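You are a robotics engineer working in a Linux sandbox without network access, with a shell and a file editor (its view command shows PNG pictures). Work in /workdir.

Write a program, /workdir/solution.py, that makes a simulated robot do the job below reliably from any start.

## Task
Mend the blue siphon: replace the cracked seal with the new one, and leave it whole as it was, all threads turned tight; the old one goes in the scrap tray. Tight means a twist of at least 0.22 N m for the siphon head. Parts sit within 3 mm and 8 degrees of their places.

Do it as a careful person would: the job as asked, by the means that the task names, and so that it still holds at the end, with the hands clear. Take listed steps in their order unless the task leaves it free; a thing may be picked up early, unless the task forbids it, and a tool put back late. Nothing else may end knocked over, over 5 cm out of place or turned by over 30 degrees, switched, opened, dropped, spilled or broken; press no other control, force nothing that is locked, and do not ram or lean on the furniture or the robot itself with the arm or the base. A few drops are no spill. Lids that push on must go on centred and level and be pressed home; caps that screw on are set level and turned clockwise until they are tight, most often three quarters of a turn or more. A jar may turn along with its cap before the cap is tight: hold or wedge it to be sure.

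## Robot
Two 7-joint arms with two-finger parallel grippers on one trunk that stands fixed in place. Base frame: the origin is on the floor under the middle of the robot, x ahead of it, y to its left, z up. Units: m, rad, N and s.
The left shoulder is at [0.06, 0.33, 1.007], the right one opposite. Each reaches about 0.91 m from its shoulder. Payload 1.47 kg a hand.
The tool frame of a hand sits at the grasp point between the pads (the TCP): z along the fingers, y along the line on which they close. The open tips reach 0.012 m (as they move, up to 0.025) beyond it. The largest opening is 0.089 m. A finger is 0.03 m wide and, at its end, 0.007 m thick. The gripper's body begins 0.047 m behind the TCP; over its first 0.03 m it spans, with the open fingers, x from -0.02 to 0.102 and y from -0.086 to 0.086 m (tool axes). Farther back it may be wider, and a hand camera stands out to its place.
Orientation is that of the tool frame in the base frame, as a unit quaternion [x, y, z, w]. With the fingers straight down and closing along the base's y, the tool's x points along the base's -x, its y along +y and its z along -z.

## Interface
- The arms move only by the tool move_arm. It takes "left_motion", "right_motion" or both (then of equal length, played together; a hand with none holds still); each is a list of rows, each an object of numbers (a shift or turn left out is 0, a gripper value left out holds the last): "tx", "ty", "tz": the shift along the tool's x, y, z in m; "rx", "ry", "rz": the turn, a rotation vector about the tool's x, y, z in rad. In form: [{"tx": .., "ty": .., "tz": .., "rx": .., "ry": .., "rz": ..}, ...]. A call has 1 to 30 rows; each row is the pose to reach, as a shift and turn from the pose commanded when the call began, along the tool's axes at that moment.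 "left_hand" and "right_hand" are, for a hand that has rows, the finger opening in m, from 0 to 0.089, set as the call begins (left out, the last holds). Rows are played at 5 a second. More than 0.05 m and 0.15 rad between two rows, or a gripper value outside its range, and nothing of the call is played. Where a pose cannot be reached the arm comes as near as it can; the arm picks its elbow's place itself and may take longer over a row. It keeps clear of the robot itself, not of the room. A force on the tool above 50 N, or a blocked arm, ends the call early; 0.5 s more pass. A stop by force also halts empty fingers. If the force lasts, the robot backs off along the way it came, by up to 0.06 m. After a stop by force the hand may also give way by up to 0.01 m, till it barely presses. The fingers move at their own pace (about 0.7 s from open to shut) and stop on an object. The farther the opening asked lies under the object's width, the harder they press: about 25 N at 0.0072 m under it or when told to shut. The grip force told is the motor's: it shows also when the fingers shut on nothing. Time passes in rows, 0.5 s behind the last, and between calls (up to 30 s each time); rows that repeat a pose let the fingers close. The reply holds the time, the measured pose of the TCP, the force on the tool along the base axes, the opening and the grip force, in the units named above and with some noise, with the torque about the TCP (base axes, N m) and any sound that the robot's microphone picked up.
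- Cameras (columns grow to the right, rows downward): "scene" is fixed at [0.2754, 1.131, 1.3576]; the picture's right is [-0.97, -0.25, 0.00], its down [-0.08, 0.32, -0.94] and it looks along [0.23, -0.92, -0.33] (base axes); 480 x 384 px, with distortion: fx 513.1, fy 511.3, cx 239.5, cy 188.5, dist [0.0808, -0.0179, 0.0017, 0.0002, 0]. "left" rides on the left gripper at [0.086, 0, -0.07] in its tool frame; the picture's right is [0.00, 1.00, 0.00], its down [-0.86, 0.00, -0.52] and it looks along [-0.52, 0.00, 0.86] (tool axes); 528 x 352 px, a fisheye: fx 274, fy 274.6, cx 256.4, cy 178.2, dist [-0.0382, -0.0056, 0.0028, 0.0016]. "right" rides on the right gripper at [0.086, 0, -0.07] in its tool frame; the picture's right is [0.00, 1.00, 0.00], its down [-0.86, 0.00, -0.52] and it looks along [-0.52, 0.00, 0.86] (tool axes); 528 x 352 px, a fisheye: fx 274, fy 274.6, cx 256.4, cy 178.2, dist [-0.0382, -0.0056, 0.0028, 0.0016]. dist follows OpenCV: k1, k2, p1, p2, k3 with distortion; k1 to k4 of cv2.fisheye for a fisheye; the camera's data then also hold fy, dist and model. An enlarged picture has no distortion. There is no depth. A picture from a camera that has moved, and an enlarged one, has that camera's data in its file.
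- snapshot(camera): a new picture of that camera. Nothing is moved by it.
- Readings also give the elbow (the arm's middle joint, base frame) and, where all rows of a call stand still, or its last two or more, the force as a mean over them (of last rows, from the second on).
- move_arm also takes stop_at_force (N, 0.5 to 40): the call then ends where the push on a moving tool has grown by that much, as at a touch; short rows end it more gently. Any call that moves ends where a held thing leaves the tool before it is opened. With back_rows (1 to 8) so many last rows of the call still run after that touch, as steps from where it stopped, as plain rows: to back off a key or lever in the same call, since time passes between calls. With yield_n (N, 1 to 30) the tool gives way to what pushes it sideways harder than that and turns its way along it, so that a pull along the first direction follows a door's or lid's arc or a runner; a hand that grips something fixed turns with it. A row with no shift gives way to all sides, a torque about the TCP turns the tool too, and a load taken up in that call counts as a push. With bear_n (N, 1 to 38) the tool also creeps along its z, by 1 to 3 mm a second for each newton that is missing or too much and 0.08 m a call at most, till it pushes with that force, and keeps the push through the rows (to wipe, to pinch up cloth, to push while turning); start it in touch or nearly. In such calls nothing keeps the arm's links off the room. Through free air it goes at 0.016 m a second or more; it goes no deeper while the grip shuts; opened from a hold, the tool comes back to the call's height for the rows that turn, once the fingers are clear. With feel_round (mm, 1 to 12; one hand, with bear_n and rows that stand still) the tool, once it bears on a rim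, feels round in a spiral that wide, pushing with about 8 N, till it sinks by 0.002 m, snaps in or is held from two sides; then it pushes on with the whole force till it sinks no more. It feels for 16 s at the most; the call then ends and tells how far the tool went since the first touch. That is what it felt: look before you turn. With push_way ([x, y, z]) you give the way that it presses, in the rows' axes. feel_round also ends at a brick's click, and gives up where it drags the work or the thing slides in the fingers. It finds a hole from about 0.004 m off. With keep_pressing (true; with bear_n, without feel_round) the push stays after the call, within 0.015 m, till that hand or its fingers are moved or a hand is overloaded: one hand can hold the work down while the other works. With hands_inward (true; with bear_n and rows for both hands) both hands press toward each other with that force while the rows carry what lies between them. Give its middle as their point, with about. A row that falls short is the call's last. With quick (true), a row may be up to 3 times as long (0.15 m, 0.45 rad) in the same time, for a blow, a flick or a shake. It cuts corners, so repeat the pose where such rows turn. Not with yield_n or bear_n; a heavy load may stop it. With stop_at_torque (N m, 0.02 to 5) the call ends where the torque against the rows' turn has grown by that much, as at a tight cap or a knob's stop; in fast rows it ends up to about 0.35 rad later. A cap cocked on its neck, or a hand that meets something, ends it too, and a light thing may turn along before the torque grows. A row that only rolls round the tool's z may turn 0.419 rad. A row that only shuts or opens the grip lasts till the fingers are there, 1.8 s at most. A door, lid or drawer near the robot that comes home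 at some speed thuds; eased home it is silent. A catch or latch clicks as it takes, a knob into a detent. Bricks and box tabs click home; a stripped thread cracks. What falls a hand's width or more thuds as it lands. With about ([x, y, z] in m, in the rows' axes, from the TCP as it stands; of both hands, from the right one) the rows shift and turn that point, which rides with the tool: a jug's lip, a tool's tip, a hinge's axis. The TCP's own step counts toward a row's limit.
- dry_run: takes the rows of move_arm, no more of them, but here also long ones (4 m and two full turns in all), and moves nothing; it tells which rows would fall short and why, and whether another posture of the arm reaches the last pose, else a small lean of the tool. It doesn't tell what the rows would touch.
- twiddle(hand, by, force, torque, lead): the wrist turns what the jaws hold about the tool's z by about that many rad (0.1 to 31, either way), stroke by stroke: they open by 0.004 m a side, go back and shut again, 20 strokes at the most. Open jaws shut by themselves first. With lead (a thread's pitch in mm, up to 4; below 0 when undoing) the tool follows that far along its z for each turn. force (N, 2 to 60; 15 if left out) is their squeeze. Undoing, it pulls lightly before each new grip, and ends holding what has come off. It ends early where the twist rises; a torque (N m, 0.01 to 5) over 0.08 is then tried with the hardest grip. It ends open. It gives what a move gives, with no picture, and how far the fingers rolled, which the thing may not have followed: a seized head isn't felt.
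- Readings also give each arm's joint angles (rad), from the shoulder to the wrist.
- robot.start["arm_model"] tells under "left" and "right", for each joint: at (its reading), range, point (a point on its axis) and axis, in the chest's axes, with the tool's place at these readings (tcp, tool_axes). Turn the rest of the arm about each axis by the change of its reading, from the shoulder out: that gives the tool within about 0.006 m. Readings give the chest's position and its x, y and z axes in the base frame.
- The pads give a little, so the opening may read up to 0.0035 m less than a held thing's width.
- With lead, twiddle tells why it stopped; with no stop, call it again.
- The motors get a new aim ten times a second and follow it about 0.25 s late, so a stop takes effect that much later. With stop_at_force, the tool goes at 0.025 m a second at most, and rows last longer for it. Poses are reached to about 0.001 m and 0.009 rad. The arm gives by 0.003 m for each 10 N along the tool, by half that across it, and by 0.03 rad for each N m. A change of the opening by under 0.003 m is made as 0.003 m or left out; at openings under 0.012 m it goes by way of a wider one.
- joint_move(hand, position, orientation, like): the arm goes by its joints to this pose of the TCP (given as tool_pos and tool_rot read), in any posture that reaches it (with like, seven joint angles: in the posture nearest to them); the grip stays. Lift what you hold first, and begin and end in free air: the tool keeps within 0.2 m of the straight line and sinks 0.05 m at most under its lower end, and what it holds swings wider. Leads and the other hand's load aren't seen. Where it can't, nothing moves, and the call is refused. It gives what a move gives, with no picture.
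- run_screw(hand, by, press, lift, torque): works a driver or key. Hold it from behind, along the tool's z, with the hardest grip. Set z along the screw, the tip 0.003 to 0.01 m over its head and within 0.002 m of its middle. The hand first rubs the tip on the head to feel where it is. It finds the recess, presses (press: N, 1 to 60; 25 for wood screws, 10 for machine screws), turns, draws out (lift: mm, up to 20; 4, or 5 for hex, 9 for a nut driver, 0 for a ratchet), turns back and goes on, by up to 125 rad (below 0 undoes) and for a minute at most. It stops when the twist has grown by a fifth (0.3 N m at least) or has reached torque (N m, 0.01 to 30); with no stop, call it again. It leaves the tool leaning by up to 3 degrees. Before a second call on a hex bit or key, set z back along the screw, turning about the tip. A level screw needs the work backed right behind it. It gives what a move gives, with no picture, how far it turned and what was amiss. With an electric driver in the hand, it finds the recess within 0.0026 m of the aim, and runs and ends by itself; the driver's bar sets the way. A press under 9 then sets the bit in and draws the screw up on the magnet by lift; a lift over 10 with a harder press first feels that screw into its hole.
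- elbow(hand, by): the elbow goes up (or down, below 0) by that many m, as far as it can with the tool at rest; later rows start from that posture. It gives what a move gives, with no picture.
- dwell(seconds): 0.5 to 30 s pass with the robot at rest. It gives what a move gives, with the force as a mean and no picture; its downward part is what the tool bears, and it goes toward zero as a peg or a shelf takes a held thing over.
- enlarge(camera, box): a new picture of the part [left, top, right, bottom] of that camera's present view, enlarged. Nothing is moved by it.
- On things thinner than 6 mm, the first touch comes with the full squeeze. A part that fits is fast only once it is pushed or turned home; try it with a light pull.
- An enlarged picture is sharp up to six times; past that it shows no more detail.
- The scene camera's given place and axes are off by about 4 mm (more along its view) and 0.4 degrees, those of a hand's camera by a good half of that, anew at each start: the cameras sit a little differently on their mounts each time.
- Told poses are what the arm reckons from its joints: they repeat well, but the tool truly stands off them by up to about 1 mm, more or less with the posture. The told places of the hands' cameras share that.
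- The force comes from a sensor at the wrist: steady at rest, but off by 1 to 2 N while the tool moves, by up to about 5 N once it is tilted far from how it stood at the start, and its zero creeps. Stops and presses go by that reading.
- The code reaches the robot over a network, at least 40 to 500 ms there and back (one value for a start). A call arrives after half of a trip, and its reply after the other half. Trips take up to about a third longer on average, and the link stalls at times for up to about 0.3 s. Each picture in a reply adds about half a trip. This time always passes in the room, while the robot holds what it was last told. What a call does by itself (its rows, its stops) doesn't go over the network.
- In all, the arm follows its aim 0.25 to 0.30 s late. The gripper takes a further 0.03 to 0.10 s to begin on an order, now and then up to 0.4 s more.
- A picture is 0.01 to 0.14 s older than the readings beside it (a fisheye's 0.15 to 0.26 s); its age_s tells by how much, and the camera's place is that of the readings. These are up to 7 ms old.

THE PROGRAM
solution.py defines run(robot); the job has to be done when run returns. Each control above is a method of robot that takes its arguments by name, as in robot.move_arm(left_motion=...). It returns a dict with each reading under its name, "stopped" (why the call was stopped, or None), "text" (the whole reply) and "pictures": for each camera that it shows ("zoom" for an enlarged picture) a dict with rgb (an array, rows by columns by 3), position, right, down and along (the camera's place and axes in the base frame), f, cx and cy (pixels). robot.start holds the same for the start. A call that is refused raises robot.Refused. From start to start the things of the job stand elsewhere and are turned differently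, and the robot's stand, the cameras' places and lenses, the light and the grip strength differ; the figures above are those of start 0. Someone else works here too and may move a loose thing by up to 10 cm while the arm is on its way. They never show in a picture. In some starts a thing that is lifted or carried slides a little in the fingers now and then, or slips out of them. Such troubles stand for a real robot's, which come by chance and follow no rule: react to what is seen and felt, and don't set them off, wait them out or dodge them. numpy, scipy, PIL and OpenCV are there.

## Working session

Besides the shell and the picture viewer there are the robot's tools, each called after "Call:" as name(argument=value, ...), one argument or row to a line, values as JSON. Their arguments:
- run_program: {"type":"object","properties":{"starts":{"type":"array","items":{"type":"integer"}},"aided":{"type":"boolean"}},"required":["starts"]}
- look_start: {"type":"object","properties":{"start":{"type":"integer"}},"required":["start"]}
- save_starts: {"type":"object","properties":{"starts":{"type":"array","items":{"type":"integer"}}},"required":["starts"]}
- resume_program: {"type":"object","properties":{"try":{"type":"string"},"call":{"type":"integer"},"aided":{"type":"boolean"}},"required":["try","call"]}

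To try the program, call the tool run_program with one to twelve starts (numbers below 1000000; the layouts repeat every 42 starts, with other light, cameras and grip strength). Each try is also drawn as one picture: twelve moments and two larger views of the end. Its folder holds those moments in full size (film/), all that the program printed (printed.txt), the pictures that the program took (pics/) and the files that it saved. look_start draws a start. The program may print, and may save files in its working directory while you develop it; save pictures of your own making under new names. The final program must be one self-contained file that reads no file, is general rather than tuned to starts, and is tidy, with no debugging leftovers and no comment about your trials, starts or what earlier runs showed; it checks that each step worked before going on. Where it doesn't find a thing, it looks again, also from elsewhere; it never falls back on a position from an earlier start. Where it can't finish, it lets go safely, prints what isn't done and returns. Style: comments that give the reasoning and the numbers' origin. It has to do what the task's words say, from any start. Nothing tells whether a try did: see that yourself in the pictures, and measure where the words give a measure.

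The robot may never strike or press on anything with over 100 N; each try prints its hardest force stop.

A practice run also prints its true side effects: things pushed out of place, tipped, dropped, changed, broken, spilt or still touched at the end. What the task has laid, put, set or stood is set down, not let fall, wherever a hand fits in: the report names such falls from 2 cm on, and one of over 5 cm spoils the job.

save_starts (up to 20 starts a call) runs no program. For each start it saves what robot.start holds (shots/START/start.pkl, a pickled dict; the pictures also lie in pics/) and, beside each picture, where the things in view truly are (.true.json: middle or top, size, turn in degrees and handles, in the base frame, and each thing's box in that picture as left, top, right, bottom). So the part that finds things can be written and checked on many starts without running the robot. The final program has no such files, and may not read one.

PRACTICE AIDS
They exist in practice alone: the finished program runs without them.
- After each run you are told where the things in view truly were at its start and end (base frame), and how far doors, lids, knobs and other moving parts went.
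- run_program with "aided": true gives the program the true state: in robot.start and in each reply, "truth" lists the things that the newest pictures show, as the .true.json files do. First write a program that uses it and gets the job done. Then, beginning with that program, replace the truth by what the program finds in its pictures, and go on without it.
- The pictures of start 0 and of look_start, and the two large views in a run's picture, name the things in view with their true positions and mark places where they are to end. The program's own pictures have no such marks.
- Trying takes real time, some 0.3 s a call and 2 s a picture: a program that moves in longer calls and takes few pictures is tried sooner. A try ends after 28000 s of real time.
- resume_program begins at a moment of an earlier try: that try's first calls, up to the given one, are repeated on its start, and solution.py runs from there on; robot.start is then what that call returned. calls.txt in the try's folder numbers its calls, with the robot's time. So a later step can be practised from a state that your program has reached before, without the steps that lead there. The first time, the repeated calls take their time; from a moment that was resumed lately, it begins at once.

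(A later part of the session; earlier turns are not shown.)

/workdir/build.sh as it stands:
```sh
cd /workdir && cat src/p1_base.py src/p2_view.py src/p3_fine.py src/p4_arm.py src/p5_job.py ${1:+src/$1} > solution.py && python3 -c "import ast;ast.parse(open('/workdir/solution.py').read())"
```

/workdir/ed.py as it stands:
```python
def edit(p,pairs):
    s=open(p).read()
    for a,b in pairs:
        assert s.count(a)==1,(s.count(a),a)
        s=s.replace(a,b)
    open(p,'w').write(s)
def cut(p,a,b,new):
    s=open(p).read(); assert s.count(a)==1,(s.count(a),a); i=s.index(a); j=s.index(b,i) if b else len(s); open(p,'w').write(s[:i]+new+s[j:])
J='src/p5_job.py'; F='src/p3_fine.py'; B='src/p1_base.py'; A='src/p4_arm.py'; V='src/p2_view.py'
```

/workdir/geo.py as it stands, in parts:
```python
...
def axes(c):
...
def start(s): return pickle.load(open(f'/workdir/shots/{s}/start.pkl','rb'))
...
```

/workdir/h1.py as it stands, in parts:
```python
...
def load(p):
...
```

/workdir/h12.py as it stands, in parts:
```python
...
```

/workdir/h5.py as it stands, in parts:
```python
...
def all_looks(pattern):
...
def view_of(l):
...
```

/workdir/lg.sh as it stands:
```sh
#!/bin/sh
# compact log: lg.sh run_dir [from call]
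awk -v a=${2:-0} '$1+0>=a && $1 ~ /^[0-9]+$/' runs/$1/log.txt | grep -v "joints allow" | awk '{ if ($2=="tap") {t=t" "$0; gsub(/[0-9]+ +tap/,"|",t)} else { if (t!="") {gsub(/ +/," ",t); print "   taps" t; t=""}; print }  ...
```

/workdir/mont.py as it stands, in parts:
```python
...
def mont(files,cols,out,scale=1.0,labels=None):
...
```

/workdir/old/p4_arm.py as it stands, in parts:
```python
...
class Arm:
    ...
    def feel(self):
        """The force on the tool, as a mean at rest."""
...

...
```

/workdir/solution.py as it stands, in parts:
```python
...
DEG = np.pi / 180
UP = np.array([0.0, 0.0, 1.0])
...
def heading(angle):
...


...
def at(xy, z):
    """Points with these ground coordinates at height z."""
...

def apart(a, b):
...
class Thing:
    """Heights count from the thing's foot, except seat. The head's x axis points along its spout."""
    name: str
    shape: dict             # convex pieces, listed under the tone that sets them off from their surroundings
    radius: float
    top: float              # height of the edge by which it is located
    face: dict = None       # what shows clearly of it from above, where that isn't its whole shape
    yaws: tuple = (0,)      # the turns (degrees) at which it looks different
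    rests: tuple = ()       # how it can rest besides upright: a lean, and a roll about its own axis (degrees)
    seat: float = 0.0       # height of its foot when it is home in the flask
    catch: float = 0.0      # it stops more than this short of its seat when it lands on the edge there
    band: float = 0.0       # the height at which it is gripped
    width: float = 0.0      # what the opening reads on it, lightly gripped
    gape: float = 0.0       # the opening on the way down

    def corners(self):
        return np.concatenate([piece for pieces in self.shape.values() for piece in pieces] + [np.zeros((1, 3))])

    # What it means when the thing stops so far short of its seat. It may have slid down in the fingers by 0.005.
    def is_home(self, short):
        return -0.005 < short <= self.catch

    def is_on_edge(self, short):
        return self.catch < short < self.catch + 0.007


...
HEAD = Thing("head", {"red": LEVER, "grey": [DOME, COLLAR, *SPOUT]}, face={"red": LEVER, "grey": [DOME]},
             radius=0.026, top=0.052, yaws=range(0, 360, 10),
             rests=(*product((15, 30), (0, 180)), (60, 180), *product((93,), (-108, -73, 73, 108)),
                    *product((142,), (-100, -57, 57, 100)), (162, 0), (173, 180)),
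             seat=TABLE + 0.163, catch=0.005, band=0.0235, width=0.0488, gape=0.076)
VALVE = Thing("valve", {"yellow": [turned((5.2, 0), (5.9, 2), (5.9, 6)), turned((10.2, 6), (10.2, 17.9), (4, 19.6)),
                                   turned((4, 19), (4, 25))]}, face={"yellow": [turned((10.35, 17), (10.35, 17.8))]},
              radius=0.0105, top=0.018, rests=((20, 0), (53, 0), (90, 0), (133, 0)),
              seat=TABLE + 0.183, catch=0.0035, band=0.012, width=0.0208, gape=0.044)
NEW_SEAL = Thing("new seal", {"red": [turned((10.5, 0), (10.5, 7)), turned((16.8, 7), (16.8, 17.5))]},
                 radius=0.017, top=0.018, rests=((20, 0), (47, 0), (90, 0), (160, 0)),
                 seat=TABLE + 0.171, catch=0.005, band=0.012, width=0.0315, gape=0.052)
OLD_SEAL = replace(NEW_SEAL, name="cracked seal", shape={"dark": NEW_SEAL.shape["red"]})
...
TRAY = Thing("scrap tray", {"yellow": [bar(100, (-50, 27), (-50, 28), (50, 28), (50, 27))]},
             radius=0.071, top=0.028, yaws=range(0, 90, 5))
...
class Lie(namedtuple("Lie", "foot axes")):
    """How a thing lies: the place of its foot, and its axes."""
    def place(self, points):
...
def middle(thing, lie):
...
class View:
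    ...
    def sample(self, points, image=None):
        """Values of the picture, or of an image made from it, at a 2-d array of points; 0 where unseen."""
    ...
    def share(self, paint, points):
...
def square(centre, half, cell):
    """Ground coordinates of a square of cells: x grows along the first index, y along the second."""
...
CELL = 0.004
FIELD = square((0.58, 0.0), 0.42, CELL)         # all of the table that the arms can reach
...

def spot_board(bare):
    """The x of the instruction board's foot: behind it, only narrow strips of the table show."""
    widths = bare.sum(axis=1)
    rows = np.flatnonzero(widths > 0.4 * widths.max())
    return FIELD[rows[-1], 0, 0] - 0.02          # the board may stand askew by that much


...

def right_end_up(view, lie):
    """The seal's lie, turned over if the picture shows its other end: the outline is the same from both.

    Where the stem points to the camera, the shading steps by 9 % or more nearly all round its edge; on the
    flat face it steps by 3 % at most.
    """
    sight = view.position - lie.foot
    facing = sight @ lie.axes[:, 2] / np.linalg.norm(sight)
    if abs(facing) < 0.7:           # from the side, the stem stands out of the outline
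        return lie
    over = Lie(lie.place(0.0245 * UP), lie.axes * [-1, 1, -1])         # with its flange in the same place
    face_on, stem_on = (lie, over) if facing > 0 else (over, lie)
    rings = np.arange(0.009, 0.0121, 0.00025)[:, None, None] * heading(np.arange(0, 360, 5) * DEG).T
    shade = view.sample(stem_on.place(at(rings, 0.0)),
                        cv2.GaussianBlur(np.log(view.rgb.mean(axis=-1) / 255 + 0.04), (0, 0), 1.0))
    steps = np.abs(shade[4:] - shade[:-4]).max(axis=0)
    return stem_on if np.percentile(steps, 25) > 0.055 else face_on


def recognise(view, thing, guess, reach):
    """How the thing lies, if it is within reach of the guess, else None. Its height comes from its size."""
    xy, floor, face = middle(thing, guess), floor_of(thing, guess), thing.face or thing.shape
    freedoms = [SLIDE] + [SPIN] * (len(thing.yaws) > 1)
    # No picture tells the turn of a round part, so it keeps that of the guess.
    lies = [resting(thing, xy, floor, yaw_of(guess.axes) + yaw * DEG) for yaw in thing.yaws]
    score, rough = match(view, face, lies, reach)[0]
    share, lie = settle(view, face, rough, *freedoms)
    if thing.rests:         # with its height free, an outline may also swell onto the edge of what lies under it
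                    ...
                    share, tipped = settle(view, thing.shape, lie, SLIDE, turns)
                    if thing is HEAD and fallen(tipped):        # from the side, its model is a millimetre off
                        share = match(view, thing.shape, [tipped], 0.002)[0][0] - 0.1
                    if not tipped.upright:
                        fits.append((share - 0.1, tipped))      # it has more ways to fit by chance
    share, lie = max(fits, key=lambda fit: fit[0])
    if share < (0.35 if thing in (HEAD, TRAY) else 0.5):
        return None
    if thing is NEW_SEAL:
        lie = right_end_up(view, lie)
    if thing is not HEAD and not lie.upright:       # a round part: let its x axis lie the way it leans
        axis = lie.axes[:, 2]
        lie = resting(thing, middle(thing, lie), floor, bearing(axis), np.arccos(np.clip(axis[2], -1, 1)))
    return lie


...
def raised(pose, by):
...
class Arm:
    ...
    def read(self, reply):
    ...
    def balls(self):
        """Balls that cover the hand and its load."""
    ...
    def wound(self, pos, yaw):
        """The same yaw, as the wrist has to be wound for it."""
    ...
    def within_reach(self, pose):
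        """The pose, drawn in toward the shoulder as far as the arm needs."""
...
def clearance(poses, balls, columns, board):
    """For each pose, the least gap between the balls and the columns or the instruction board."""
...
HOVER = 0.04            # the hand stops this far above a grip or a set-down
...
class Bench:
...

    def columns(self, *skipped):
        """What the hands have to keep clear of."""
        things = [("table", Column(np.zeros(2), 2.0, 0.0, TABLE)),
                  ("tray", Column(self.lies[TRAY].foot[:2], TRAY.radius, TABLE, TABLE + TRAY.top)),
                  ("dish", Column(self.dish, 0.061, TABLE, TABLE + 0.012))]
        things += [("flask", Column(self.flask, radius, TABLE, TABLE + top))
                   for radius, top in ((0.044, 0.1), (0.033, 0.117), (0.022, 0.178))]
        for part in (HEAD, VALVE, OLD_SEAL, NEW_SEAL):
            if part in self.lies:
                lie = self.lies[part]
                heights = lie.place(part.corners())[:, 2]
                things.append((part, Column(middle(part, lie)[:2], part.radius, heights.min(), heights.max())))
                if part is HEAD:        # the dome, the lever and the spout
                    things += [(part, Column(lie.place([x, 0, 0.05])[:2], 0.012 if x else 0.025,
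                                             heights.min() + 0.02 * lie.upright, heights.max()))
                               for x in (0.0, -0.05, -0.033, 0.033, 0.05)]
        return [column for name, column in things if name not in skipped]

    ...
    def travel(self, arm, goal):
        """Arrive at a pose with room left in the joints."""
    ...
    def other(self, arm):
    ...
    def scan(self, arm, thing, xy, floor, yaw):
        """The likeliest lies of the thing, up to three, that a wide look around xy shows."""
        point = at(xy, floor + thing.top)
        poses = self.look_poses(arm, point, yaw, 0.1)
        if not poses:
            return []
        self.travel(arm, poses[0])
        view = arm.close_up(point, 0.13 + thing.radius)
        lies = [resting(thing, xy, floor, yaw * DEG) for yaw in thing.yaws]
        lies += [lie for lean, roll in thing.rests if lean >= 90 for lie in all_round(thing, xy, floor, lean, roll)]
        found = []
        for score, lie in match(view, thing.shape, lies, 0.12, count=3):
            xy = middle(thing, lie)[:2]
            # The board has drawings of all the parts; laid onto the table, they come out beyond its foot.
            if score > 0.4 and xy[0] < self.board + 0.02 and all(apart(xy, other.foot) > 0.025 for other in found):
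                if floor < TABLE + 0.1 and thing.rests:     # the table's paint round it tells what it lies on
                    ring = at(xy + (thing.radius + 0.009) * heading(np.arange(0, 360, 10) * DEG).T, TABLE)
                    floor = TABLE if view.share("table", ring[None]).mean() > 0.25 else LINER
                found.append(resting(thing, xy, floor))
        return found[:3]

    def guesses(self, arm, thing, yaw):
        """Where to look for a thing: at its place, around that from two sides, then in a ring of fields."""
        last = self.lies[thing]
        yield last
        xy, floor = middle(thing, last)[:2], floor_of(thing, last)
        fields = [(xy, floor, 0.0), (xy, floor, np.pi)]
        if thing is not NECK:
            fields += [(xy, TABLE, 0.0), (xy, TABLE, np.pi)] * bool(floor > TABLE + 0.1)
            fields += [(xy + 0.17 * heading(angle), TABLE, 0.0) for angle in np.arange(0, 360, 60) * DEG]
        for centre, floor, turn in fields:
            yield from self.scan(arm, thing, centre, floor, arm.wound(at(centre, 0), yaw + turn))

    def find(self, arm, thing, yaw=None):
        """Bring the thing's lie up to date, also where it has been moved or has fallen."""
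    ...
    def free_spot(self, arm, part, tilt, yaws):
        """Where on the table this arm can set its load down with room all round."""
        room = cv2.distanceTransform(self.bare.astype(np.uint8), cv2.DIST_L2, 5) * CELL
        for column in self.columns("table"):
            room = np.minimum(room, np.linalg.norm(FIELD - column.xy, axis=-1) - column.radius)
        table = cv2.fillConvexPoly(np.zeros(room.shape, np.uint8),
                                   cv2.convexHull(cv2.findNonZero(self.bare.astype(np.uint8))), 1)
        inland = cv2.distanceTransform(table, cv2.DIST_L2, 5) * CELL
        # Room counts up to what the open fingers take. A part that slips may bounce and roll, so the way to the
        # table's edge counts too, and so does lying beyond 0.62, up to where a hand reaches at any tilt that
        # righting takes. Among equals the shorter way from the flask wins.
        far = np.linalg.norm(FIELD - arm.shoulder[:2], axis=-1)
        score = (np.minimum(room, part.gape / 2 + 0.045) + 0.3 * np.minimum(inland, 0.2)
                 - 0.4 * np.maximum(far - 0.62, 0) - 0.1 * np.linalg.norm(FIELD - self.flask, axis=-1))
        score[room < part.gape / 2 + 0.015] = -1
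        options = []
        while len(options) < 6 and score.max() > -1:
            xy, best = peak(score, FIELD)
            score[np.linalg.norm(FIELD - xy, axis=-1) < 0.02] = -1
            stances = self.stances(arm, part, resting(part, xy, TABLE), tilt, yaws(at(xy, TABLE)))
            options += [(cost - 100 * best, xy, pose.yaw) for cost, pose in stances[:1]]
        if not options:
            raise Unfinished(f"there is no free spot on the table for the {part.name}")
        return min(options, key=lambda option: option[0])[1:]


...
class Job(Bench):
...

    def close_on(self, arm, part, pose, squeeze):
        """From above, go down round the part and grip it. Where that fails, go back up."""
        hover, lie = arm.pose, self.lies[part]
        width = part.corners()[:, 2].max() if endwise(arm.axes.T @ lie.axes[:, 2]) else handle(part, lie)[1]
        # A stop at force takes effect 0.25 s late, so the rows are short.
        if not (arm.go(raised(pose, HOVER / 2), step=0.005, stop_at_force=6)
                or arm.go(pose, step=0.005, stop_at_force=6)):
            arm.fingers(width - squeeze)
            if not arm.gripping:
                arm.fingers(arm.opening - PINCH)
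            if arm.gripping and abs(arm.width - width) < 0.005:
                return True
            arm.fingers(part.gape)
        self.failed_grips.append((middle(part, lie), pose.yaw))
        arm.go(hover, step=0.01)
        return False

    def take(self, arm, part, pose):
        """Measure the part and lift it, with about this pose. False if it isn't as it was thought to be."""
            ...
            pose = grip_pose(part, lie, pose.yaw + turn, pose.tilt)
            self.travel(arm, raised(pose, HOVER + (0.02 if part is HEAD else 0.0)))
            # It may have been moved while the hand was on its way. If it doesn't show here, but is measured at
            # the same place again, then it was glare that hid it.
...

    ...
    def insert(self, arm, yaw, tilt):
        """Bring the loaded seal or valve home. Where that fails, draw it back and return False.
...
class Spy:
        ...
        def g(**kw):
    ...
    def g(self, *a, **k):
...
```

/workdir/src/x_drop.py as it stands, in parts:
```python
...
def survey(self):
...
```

View /workdir/my/m1016.png

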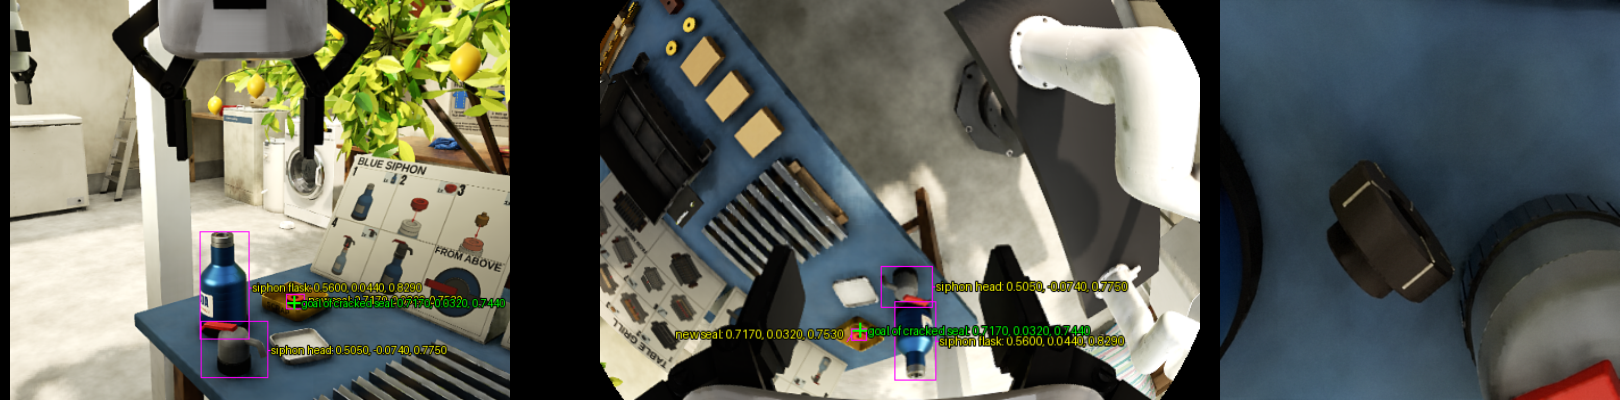

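```bash
cd /workdir && python3 - <<'E'
from ed import *
edit(J,[('''            self.travel(arm, raised(pose, HOVER + (0.02 if part is HEAD else 0.0)))
''','''            self.travel(arm, self.hover(arm, pose, HOVER + (0.02 if part is HEAD else 0.0)))
'''),
('''    def close_on(self, arm, part, pose, squeeze):
''','''    def hover(self, arm, pose, least):
        """The lowest place over the pose at which the hand is clear of everything. From there it goes by feel."""
        poses = [arm.within_reach(raised(pose, height)) for height in np.arange(least, 0.16, 0.01)]
        gaps = clearance(poses, arm.balls(), self.columns(), self.board)
        return next((above for above, gap in zip(poses, gaps) if gap > 0.01), poses[-1])

    def close_on(self, arm, part, pose, squeeze):
''')])
edit(F,[('''    if thing is NEW_SEAL:
        lie = right_end_up(view, lie)
''','''    if thing is OLD_SEAL and view.share("red", (lie.place(thing.corners()) + middle(thing, lie))[None] / 2).mean() > 0.3:
        return None             # on a light ground, the new seal passes for dark too
    if thing is NEW_SEAL:
        lie = right_end_up(view, lie)
''')])
E
sh build.sh; cat > h14.py <<'E'
from h5 import *
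import solution as S
def one(l):
    v=view_of(l); g=Lie(np.array(l['guess']),np.array(l['gaxes']))
    T={t.name:t for t in (NEW_SEAL,OLD_SEAL)}[l['kind']]
    lie=recognise(v,T,g,.025)
    if lie is None: return None
    return float(v.share("red",(lie.place(T.corners())+middle(T,lie))[None]/2).mean())
if __name__=='__main__':
    L=[l for l in all_looks('runs/06[0345]*') if 'seal' in l['kind']]
    with Pool() as P: R=P.map(one,L)
    for k in ('cracked seal','new seal'):
        r=np.array([x for l,x in zip(L,R) if l['kind']==k and x is not None]); print(k,len(r),np.round(np.percentile(r,[0,1,5,50,95,99,100]),2))
E
time python3 h14.py
python3 - <<'E'
import sys; sys.path.insert(0,'/workdir')
from h5 import *
from mont import mont
L=[l for l in all_looks('runs/065_start1010') if l['kind']=='valve' and l['truth']]
ims=[];lab=[]
for l in L:
    if l['truth']['tilt'] in (0,180):
        v=view_of(l); c=np.array(l['truth']['centre'])+[0,0,.0125]
        ims.append(cv2.cvtColor(v.sample(at(square(c,.016,.00016),c[2])).astype(np.uint8),cv2.COLOR_RGB2BGR)); lab.append('%d %d'%(l['call'],l['truth']['tilt']))
mont(ims[:14],7,'my/v1010.png',1.0,lab)
E
```

```text
cracked seal 147 [0. 0. 0. 0. 0. 0. 0.]
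new seal 175 [0.3 0.4 0.5 0.6 0.8 0.9 1. ]
real	2m29.305s
user	3m31.918s
sys	0m43.109s
```

View /workdir/my/v1010.png

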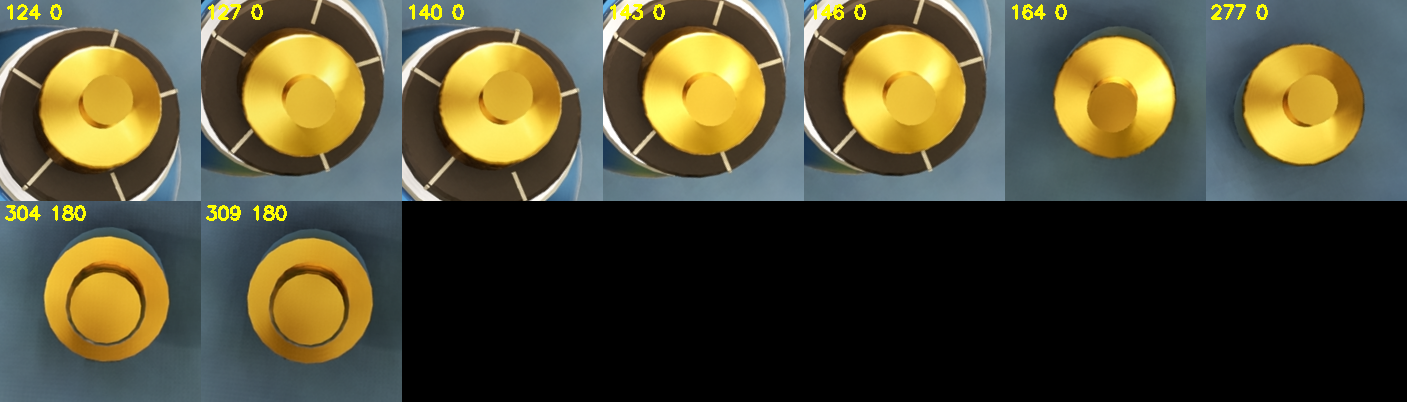

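```bash
cd /workdir && python3 - <<'E'
from ed import *
cut(F,"def right_end_up(view, lie):","def recognise(",'''def right_end_up(view, thing, lie):
    """The lie of the new seal or the valve, turned over if the picture shows its other end.

    The outline is the same from both. But where the stem points to the camera, the shading steps by 9 % or
    more nearly all round its edge; on the other face it steps by 3 % at most.
    """
    sight = view.position - lie.foot
    facing = sight @ lie.axes[:, 2] / np.linalg.norm(sight)
    if abs(facing) < 0.7:           # from the side, the stem stands out of the outline
        return lie
    over = Lie(lie.place(0.0243 * UP), lie.axes * [-1, 1, -1])         # with its wide part in the same place
    face_on, stem_on = (lie, over) if facing > 0 else (over, lie)
    radii = thing.stem + np.arange(-0.0015, 0.0016, 0.00025)
    shade = view.sample(stem_on.place(at(radii[:, None, None] * heading(np.arange(0, 360, 5) * DEG).T, 0.0)),
                        cv2.GaussianBlur(np.log(view.rgb.mean(axis=-1) / 255 + 0.04), (0, 0), 1.0))
    steps = np.abs(shade[4:] - shade[:-4]).max(axis=0)
    return stem_on if np.percentile(steps, 25) > 0.055 else face_on


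''')
cut(F,"    if thing is OLD_SEAL and view.share","    if thing is not HEAD and not lie.upright:",'''    inside = (lie.place(thing.corners()) + middle(thing, lie)) / 2
    if thing is OLD_SEAL and view.share("red", inside[None]).mean() > 0.15:
        return None             # on a light ground, the new seal passes for dark too
    if thing in (NEW_SEAL, VALVE):
        lie = right_end_up(view, thing, lie)
''')
edit(B,[('''    seat: float = 0.0       # height of its foot''','''    stem: float = 0.0       # radius of the stem that it stands on
    seat: float = 0.0       # height of its foot'''),
('radius=0.0105, top=0.018, rests=((20, 0), (53, 0), (90, 0), (133, 0)),','radius=0.0105, top=0.018, rests=((20, 0), (53, 0), (90, 0), (133, 0)), stem=0.006,'),
('radius=0.017, top=0.018, rests=((20, 0), (47, 0), (90, 0), (160, 0)),','radius=0.017, top=0.018, rests=((20, 0), (47, 0), (90, 0), (160, 0)), stem=0.0105,')])
E
sh build.sh; cat > h15.py <<'E'
import os; os.environ['OMP_NUM_THREADS']='1'
from h5 import *
import solution as S
cv2.setNumThreads(1)
P25=[]
_p=np.percentile
def pct(a,q):
    r=_p(a,q); P25.append(float(r)); return r
def one(l):
    np.percentile=pct; P25.clear()
    v=view_of(l); g=Lie(np.array(l['guess']),np.array(l['gaxes']))
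    if not g.upright: return None
    lie=recognise(v,VALVE,g,.025)
    if lie is None or not P25: return None
    return P25[-1],np.degrees(np.arccos(np.clip(lie.axes[2,2],-1,1)))
if __name__=='__main__':
    L=[l for l in all_looks(sys.argv[1]) if l['kind']=='valve']
    with Pool() as P: R=P.map(one,L)
    r=np.array([x[0] for x in R if x]); print(len(r),['%.3f'%x for x in _p(r,[0,5,50,90,95,99,100])])
    for l,x in zip(L,R):
        if x and x[0]>.04: print(l['png'][5:],l['call'],l['truth'] and l['truth']['tilt'],'%.3f %.0f'%x)
E
time python3 h15.py 'runs/06[0345]*' | tail -40
```

```text
335 ['0.008', '0.015', '0.027', '0.040', '0.045', '0.242', '0.532']
060_start89/pics/172_zoom.png 139 0 0.042 0
060_start91/pics/169_zoom.png 137 0 0.045 0
060_start91/pics/337_zoom.png 293 0 0.053 0
060_start91/pics/342_zoom.png 298 0 0.051 0
060_start91/pics/348_zoom.png 304 0 0.047 0
060_start93/pics/315_zoom.png 273 0 0.044 0
060_start94/pics/236_zoom.png 198 0 0.047 0
060_start94/pics/283_zoom.png 242 0 0.049 0
060_start95/pics/316_zoom.png 271 0 0.049 0
060_start95/pics/321_zoom.png 276 0 0.044 0
060_start95/pics/327_zoom.png 282 1 0.046 0
060_start98/pics/290_zoom.png 246 0 0.046 0
060_start98/pics/295_zoom.png 251 0 0.056 180
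060_start98/pics/301_zoom.png 257 0 0.041 0
063_start114/pics/303_zoom.png 261 None 0.040 0
063_start115/pics/295_zoom.png 253 None 0.043 0
063_start116/pics/305_zoom.png 263 None 0.050 0
063_start120/pics/171_zoom.png 139 None 0.040 0
063_start120/pics/239_zoom.png 202 None 0.042 0
063_start122/pics/291_zoom.png 250 None 0.040 0
063_start124/pics/241_zoom.png 200 None 0.042 0
064_start129/pics/251_zoom.png 213 None 0.042 0
064_start134/pics/247_zoom.png 209 None 0.042 0
064_start135/pics/299_zoom.png 257 None 0.043 0
065_start1006/pics/167_zoom.png 137 0 0.045 0
065_start1009/pics/171_zoom.png 139 0 0.041 0
065_start1009/pics/472_zoom.png 422 0 0.041 0
065_start1010/pics/347_zoom.png 304 180 0.532 180
065_start1010/pics/352_zoom.png 309 180 0.500 180
065_start1010/pics/377_zoom.png 332 179 0.146 180
065_start1011/pics/514_zoom.png 458 51 0.291 132
065_start1011/pics/517_zoom.png 461 51 0.086 130
065_start1014/pics/518_zoom.png 465 132 0.392 130
real	0m37.246s
user	1m0.760s
sys	0m9.588s
```

```bash
cd /workdir && python3 - <<'E'
from ed import *
edit(B,[('''    stem: float = 0.0       # radius of the stem that it stands on
''',''),(' stem=0.006,',''),(' stem=0.0105,','')])
edit(F,[('''def right_end_up(view, thing, lie):
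    """The lie of the new seal or the valve, turned over if the picture shows its other end.

    The outline is the same from both. But where the stem points to the camera, the shading steps by 9 % or
    more nearly all round its edge; on the other face it steps by 3 % at most.
    """
''','''def right_end_up(view, lie, stem, step):
    """The lie of a seal or the valve, turned over if the picture shows its other end.

    The outline is the same from both. But where the stem, of this radius, points to the camera, the shading
    changes by more than this step nearly all round its edge.
    """
'''),
('radii = thing.stem + np.arange','radii = stem + np.arange'),
('np.percentile(steps, 25) > 0.055 else','np.percentile(steps, 25) > step else'),
('''    if thing in (NEW_SEAL, VALVE):
        lie = right_end_up(view, thing, lie)
''','''    if thing is NEW_SEAL:
        lie = right_end_up(view, lie, 0.0105, 0.055)        # its two ends give up to 0.03 and from 0.09
    if thing is VALVE and lie.upright:
        lie = right_end_up(view, lie, 0.006, 0.2)           # up to 0.06 and about 0.5
''')])
E
sh build.sh; awk 'length>120{print FILENAME": "FNR}' solution.py; time python3 h12.py 'runs/065*' 'head,valve,new seal,cracked seal' | tail -42 | cut -c1-140
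```

```text
065_start1005/pics/193_zoom.png 159 cracked seal d 17 141 (np.float64(0.0), 3.7076522113293207)
065_start1005/pics/197_zoom.png 162 cracked seal d 4 141 (np.float64(41.57221366057496), 5.0899499053988935)
065_start1005/pics/200_zoom.png 165 cracked seal d 4 141 (np.float64(0.0), 3.697613354424168)
065_start1007/pics/206_zoom.png 172 cracked seal d 7 180 (np.float64(0.0), 2.463893291962845)
065_start1007/pics/211_zoom.png 177 cracked seal d 2 180 (np.float64(0.0), 2.3795534246648664)
065_start1007/pics/222_zoom.png 187 cracked seal d 2 180 (np.float64(0.0), 2.341381280914961)
065_start1007/pics/249_zoom.png 212 cracked seal d 7 90 None
065_start1007/pics/396_zoom.png 351 head d 50 142 None
065_start1007/pics/399_zoom.png 354 head d 50 142 None
065_start1010/pics/154_zoom.png 124 valve d 1 0 (np.float64(13.926159999524526), 1.420745944962378)
065_start1010/pics/171_zoom.png 140 valve d 1 0 (np.float64(27.53904613927265), 1.610342667959973)
065_start1010/pics/219_zoom.png 184 cracked seal d 40 0 None
065_start1010/pics/223_zoom.png 187 cracked seal d 40 0 None
065_start1010/pics/377_zoom.png 332 valve d 1 179 (np.float64(8.537736462515939e-07), 0.7496310947761898)
065_start1011/pics/350_zoom.png 302 cracked seal d 0 29 (np.float64(0.0), 1.042872267003601)
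065_start1011/pics/356_zoom.png 308 cracked seal d 1 29 (np.float64(0.0), 0.8032689049609598)
065_start1011/pics/514_zoom.png 458 valve d 5 51 (np.float64(132.26675483206256), 2.1653800584982)
065_start1011/pics/521_zoom.png 465 valve d 10 51 (np.float64(130.90873365721322), 2.188600610905674)
065_start1011/pics/529_zoom.png 473 valve d 10 51 (np.float64(130.63517715018827), 2.1738212836400237)
065_start1011/pics/590_zoom.png 532 head d 53 0 None
065_start1011/pics/596_zoom.png 537 head d 53 0 None
065_start1012/pics/148_zoom.png 118 valve d 1 0 (np.float64(177.39326489536074), 1.1246063115201232)
065_start1014/pics/256_zoom.png 217 new seal d 52 141 None
065_start1014/pics/259_zoom.png 220 new seal d 52 141 None
065_start1014/pics/266_zoom.png 226 new seal d 3 141 (np.float64(42.2357911751286), 3.869021280441226)
065_start1014/pics/269_zoom.png 229 new seal d 3 141 (np.float64(40.58996107418569), 2.8867327199770965)
065_start1014/pics/278_zoom.png 237 new seal d 9 141 (np.float64(179.99999914622634), 2.4716988100000457)
065_start1014/pics/284_zoom.png 243 new seal d 2 141 (np.float64(180.0), 2.3692121769991363)
065_start1014/pics/292_zoom.png 250 new seal d 2 141 (np.float64(180.0), 2.4167162067027492)
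065_start1014/pics/298_zoom.png 256 new seal d 2 141 (np.float64(180.0), 2.355098361590955)
065_start1014/pics/305_zoom.png 263 new seal d 3 141 (np.float64(180.0), 2.468659251553692)
065_start1014/pics/312_zoom.png 269 new seal d 2 141 (np.float64(180.0), 2.443747363937531)
065_start1014/pics/319_zoom.png 276 new seal d 2 141 (np.float64(180.0), 2.9260267640946407)
065_start1014/pics/325_zoom.png 282 new seal d 3 141 (np.float64(180.0), 2.866355906067362)
065_start1014/pics/781_zoom.png 718 head d 12 147 None
065_start1014/pics/784_zoom.png 721 head d 12 147 None
065_start1014/pics/788_zoom.png 724 head d 57 147 None
065_start1014/pics/791_zoom.png 727 head d 52 136 None
065_start1016/pics/371_zoom.png 326 cracked seal d 9 90 (np.float64(67.71500403690595), 1.619407687044107)
065_start1016/pics/379_zoom.png 334 cracked seal d 24 90 (np.float64(68.68098813988924), 1.5052102925502333)
065_start1016/pics/383_zoom.png 337 cracked seal d 7 90 (np.float64(68.16501497175743), 1.4644556399509974)
364 405
real	7m53.431s
user	13m9.540s
sys	0m38.285s
```

```bash
cd /workdir && sh lg.sh 065_start1015 400 140 | sed 's/array//g; s/ dg \[[^]]*\]//' | tail -14; grep -A12 Traceback runs/065_start1015/log.txt | grep -v "^ *[~^]" | grep "line" | sed 's/.*line/line/' | tr '\n' ';'; grep -A40 Traceback runs/065_start1015/log.txt | grep "line" | sed 's/.*, in //' | tr '\n' ' '; awk '$1>=432 && $1<=443' runs/065_start1015/moves.txt | sed 's/ F\[.*\] w/ w/; s/ el\[[^]]*\]//' | cut -c1-200
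```

```text
414 look r cracked seal NONE None
419 scan right cracked seal -> [([285.8, -76.4, 740. ]), ([289.1, 20.1, 740. ]), ([ 364.6, -160.9, 740. ])]
422 look r cracked seal NONE None
425 look r cracked seal NONE None
428 look r cracked seal NONE None
431 look r cracked seal NONE None
434 look r cracked seal NONE None
437 look r cracked seal NONE None
440 scan right cracked seal -> [([ 122.8, -284.8, 744. ]), ([ 102.5, -266.5, 744. ]), ([ 247.6, -186.1, 744. ])]
441 ! right [('right hand out of reach, approached as far as the arm can', "row 3 (row 3: the arm would meet the robot's body; short by 0.01
443 untwist right [ 0.6 -1.1 0.1 2.3 0.1 2. 0.6] -> [ 0.8 -1.1 0. 2.3 0. 2. 0.7] [ 0.7 0. -0.3]
444 ! right [('right hand out of reach, approached as far as the arm can', "row 3 (row 3: the arm would meet the robot's body; short by 0.03
444 Traceback (most recent call last):
444 calls 444
line 1764, in mend;line 1621, in mend;line 1742, in step;line 1608, in step;mend mend step step g move g take check find measure look look travel 432 t744.3 r n12 [0.3095, -0.1677, 0.8234] yaw -173.7 tilt 0.2 w0.0517 0.1 q[0.398, -0.328, 0.197, 2.836, 0.112, 0.627, 0.384]  []
435 t749.3 r n12 [0.3708, -0.2155, 0.8227] yaw -83.5 tilt 0.1 w0.0517 0.1 q[0.504, -0.195, -0.161, 2.719, -0.049, 0.621, -1.299]  []
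438 t754.3 r n12 [0.2013, -0.1951, 0.9877] yaw -173.6 tilt 0.1 w0.0517 0.1 q[0.325, -1.114, 0.293, 2.731, 0.26, 1.508, 0.328]  []
441 t758.8 r n6 [0.1404, -0.2397, 0.914] yaw -173.3 tilt 0.1 w0.0517 0.1 q[0.702, -1.567, 0.11, 3.068, 0.108, 1.639, 0.595]  [('right hand out of reach, approached as far as the arm can', "row 3 (row 
442 t760.8 r n6 [0.1409, -0.2398, 1.1296] yaw -173.5 tilt 0.1 w0.0517 0.1 q[0.646, -1.145, 0.058, 2.328, 0.056, 1.955, 0.576]  []
```

```bash
cd /workdir && python3 - <<'E'
from ed import *
edit(B,[('''def spot_board(bare):
''','''def inland(bare):
    """For each cell, how far it lies inside the table's edge."""
    table = cv2.fillConvexPoly(np.zeros(bare.shape, np.uint8), cv2.convexHull(cv2.findNonZero(np.uint8(bare))), 1)
    return cv2.distanceTransform(table, cv2.DIST_L2, 5) * CELL


def spot_board(bare):
''')]) if 'def spot_board' in open(B).read() else edit(V,[('''def spot_board(bare):
''','''def inland(bare):
    """For each cell, how far it lies inside the table's edge."""
    table = cv2.fillConvexPoly(np.zeros(bare.shape, np.uint8), cv2.convexHull(cv2.findNonZero(np.uint8(bare))), 1)
    return cv2.distanceTransform(table, cv2.DIST_L2, 5) * CELL


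def spot_board(bare):
''')])
edit(J,[('''        table = cv2.fillConvexPoly(np.zeros(room.shape, np.uint8),
                                   cv2.convexHull(cv2.findNonZero(self.bare.astype(np.uint8))), 1)
        inland = cv2.distanceTransform(table, cv2.DIST_L2, 5) * CELL
''',''),
('0.3 * np.minimum(inland, 0.2)','0.3 * np.minimum(inland(self.bare), 0.2)'),
('''            # The board has drawings of all the parts; laid onto the table, they come out beyond its foot.
            if score > 0.4 and xy[0] < self.board + 0.02 and all(apart(xy, other.foot) > 0.025 for other in found):
''','''            if score > 0.4 and self.on_table(xy, 0.02) and all(apart(xy, other.foot) > 0.025 for other in found):
'''),
('''        for centre, floor, turn in fields:
            yield from self.scan(arm, thing, centre, floor, arm.wound(at(centre, 0), yaw + turn))
''','''        for centre, floor, turn in fields:
            if self.on_table(centre, 0.07):
                yield from self.scan(arm, thing, centre, floor, arm.wound(at(centre, 0), yaw + turn))
'''),
('''    def columns(self, *skipped):
''','''    def on_table(self, xy, margin):
        """Whether the place is on the table, and in front of the board, which has drawings of all the parts."""
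        near = np.linalg.norm(FIELD - xy, axis=-1) < margin
        return (near & (inland(self.bare) > 0) & (FIELD[..., 0] < self.board)).any()

    def columns(self, *skipped):
''')])
E
sh build.sh; awk 'length>120{print FILENAME": "FNR}' solution.py; cat > t30.py <<'E'
import pickle,glob,json,numpy as np
from solution import *
class R: pass
worst=[]
for d in sorted(glob.glob('shots/*'),key=lambda d:int(d[6:])):
    r=R(); r.start=pickle.load(open(d+'/start.pkl','rb')); j=Job(r); j.survey(); I=inland(j.bare)
    ok=(I>0)&(FIELD[...,0]<j.board)
    gaps=[np.linalg.norm(FIELD[~ok]-p[:2],axis=-1).min() for p in (j.flask,j.dish,j.lies[TRAY].foot)]
    worst.append(gaps+[j.board, FIELD[ok][:,0].min()])
w=np.array(worst); print(len(w),w.min(0).round(3),w.max(0).round(3))
E
python3 t30.py; sh build.sh hooks.py && cat src/x_drop.py >> solution.py
```

```text
122 [0.082 0.084 0.076 0.708 0.28 ] [0.216 0.232 0.22  0.936 0.484]
```

```bash
cd /workdir && ls && cat build.sh && wc -l src/* solution.py
```

```text
build.sh
cs.py
data.py
dev.py
e1.py
e10.py
e11.py
e12.py
e13.py
e14.py
e2.py
e3.py
e4.py
e5.py
e6.py
e7.py
e8.py
e9.py
ed.py
geo.py
h1.py
h10.py
h11.py
h12.py
h13.py
h14.py
h15.py
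h2.py
h3.py
h4.py
h5.py
h6.py
h7.py
h8.py
h9.py
lg.sh
mk.sh
mkresume.py
mont.py
my
old
pics
probe.py
runs
shots
solution.py
src
start0
t1.py
t10.py
t11.py
t12.py
t13.py
t14.py
t15.py
t16.py
t17.py
t18.py
t19.py
t2.py
t20.py
t21.py
t22.py
t23.py
t24.py
t25.py
t26.py
t27.py
t28.py
t29.py
t3.py
t30.py
t4.py
t5.py
t6.py
t7.py
t8.py
t9.py
tab.py
toy.py
toy2.py
cd /workdir && cat src/p1_base.py src/p2_view.py src/p3_fine.py src/p4_arm.py src/p5_job.py ${1:+src/$1} > solution.py && python3 -c "import ast;ast.parse(open('/workdir/solution.py').read())"
   121 src/hooks.py
    68 src/hooks_v1.py
   184 src/p1_base.py
   167 src/p2_view.py
   199 src/p3_fine.py
   255 src/p4_arm.py
   873 src/p5_job.py
    16 src/x.py
    65 src/x_b.py
    46 src/x_c.py
    33 src/x_drop.py
    78 src/x_eng.py
    13 src/x_feel.py
    20 src/x_tol.py
    54 src/x_top.py
  1832 solution.py
  4024 total
```

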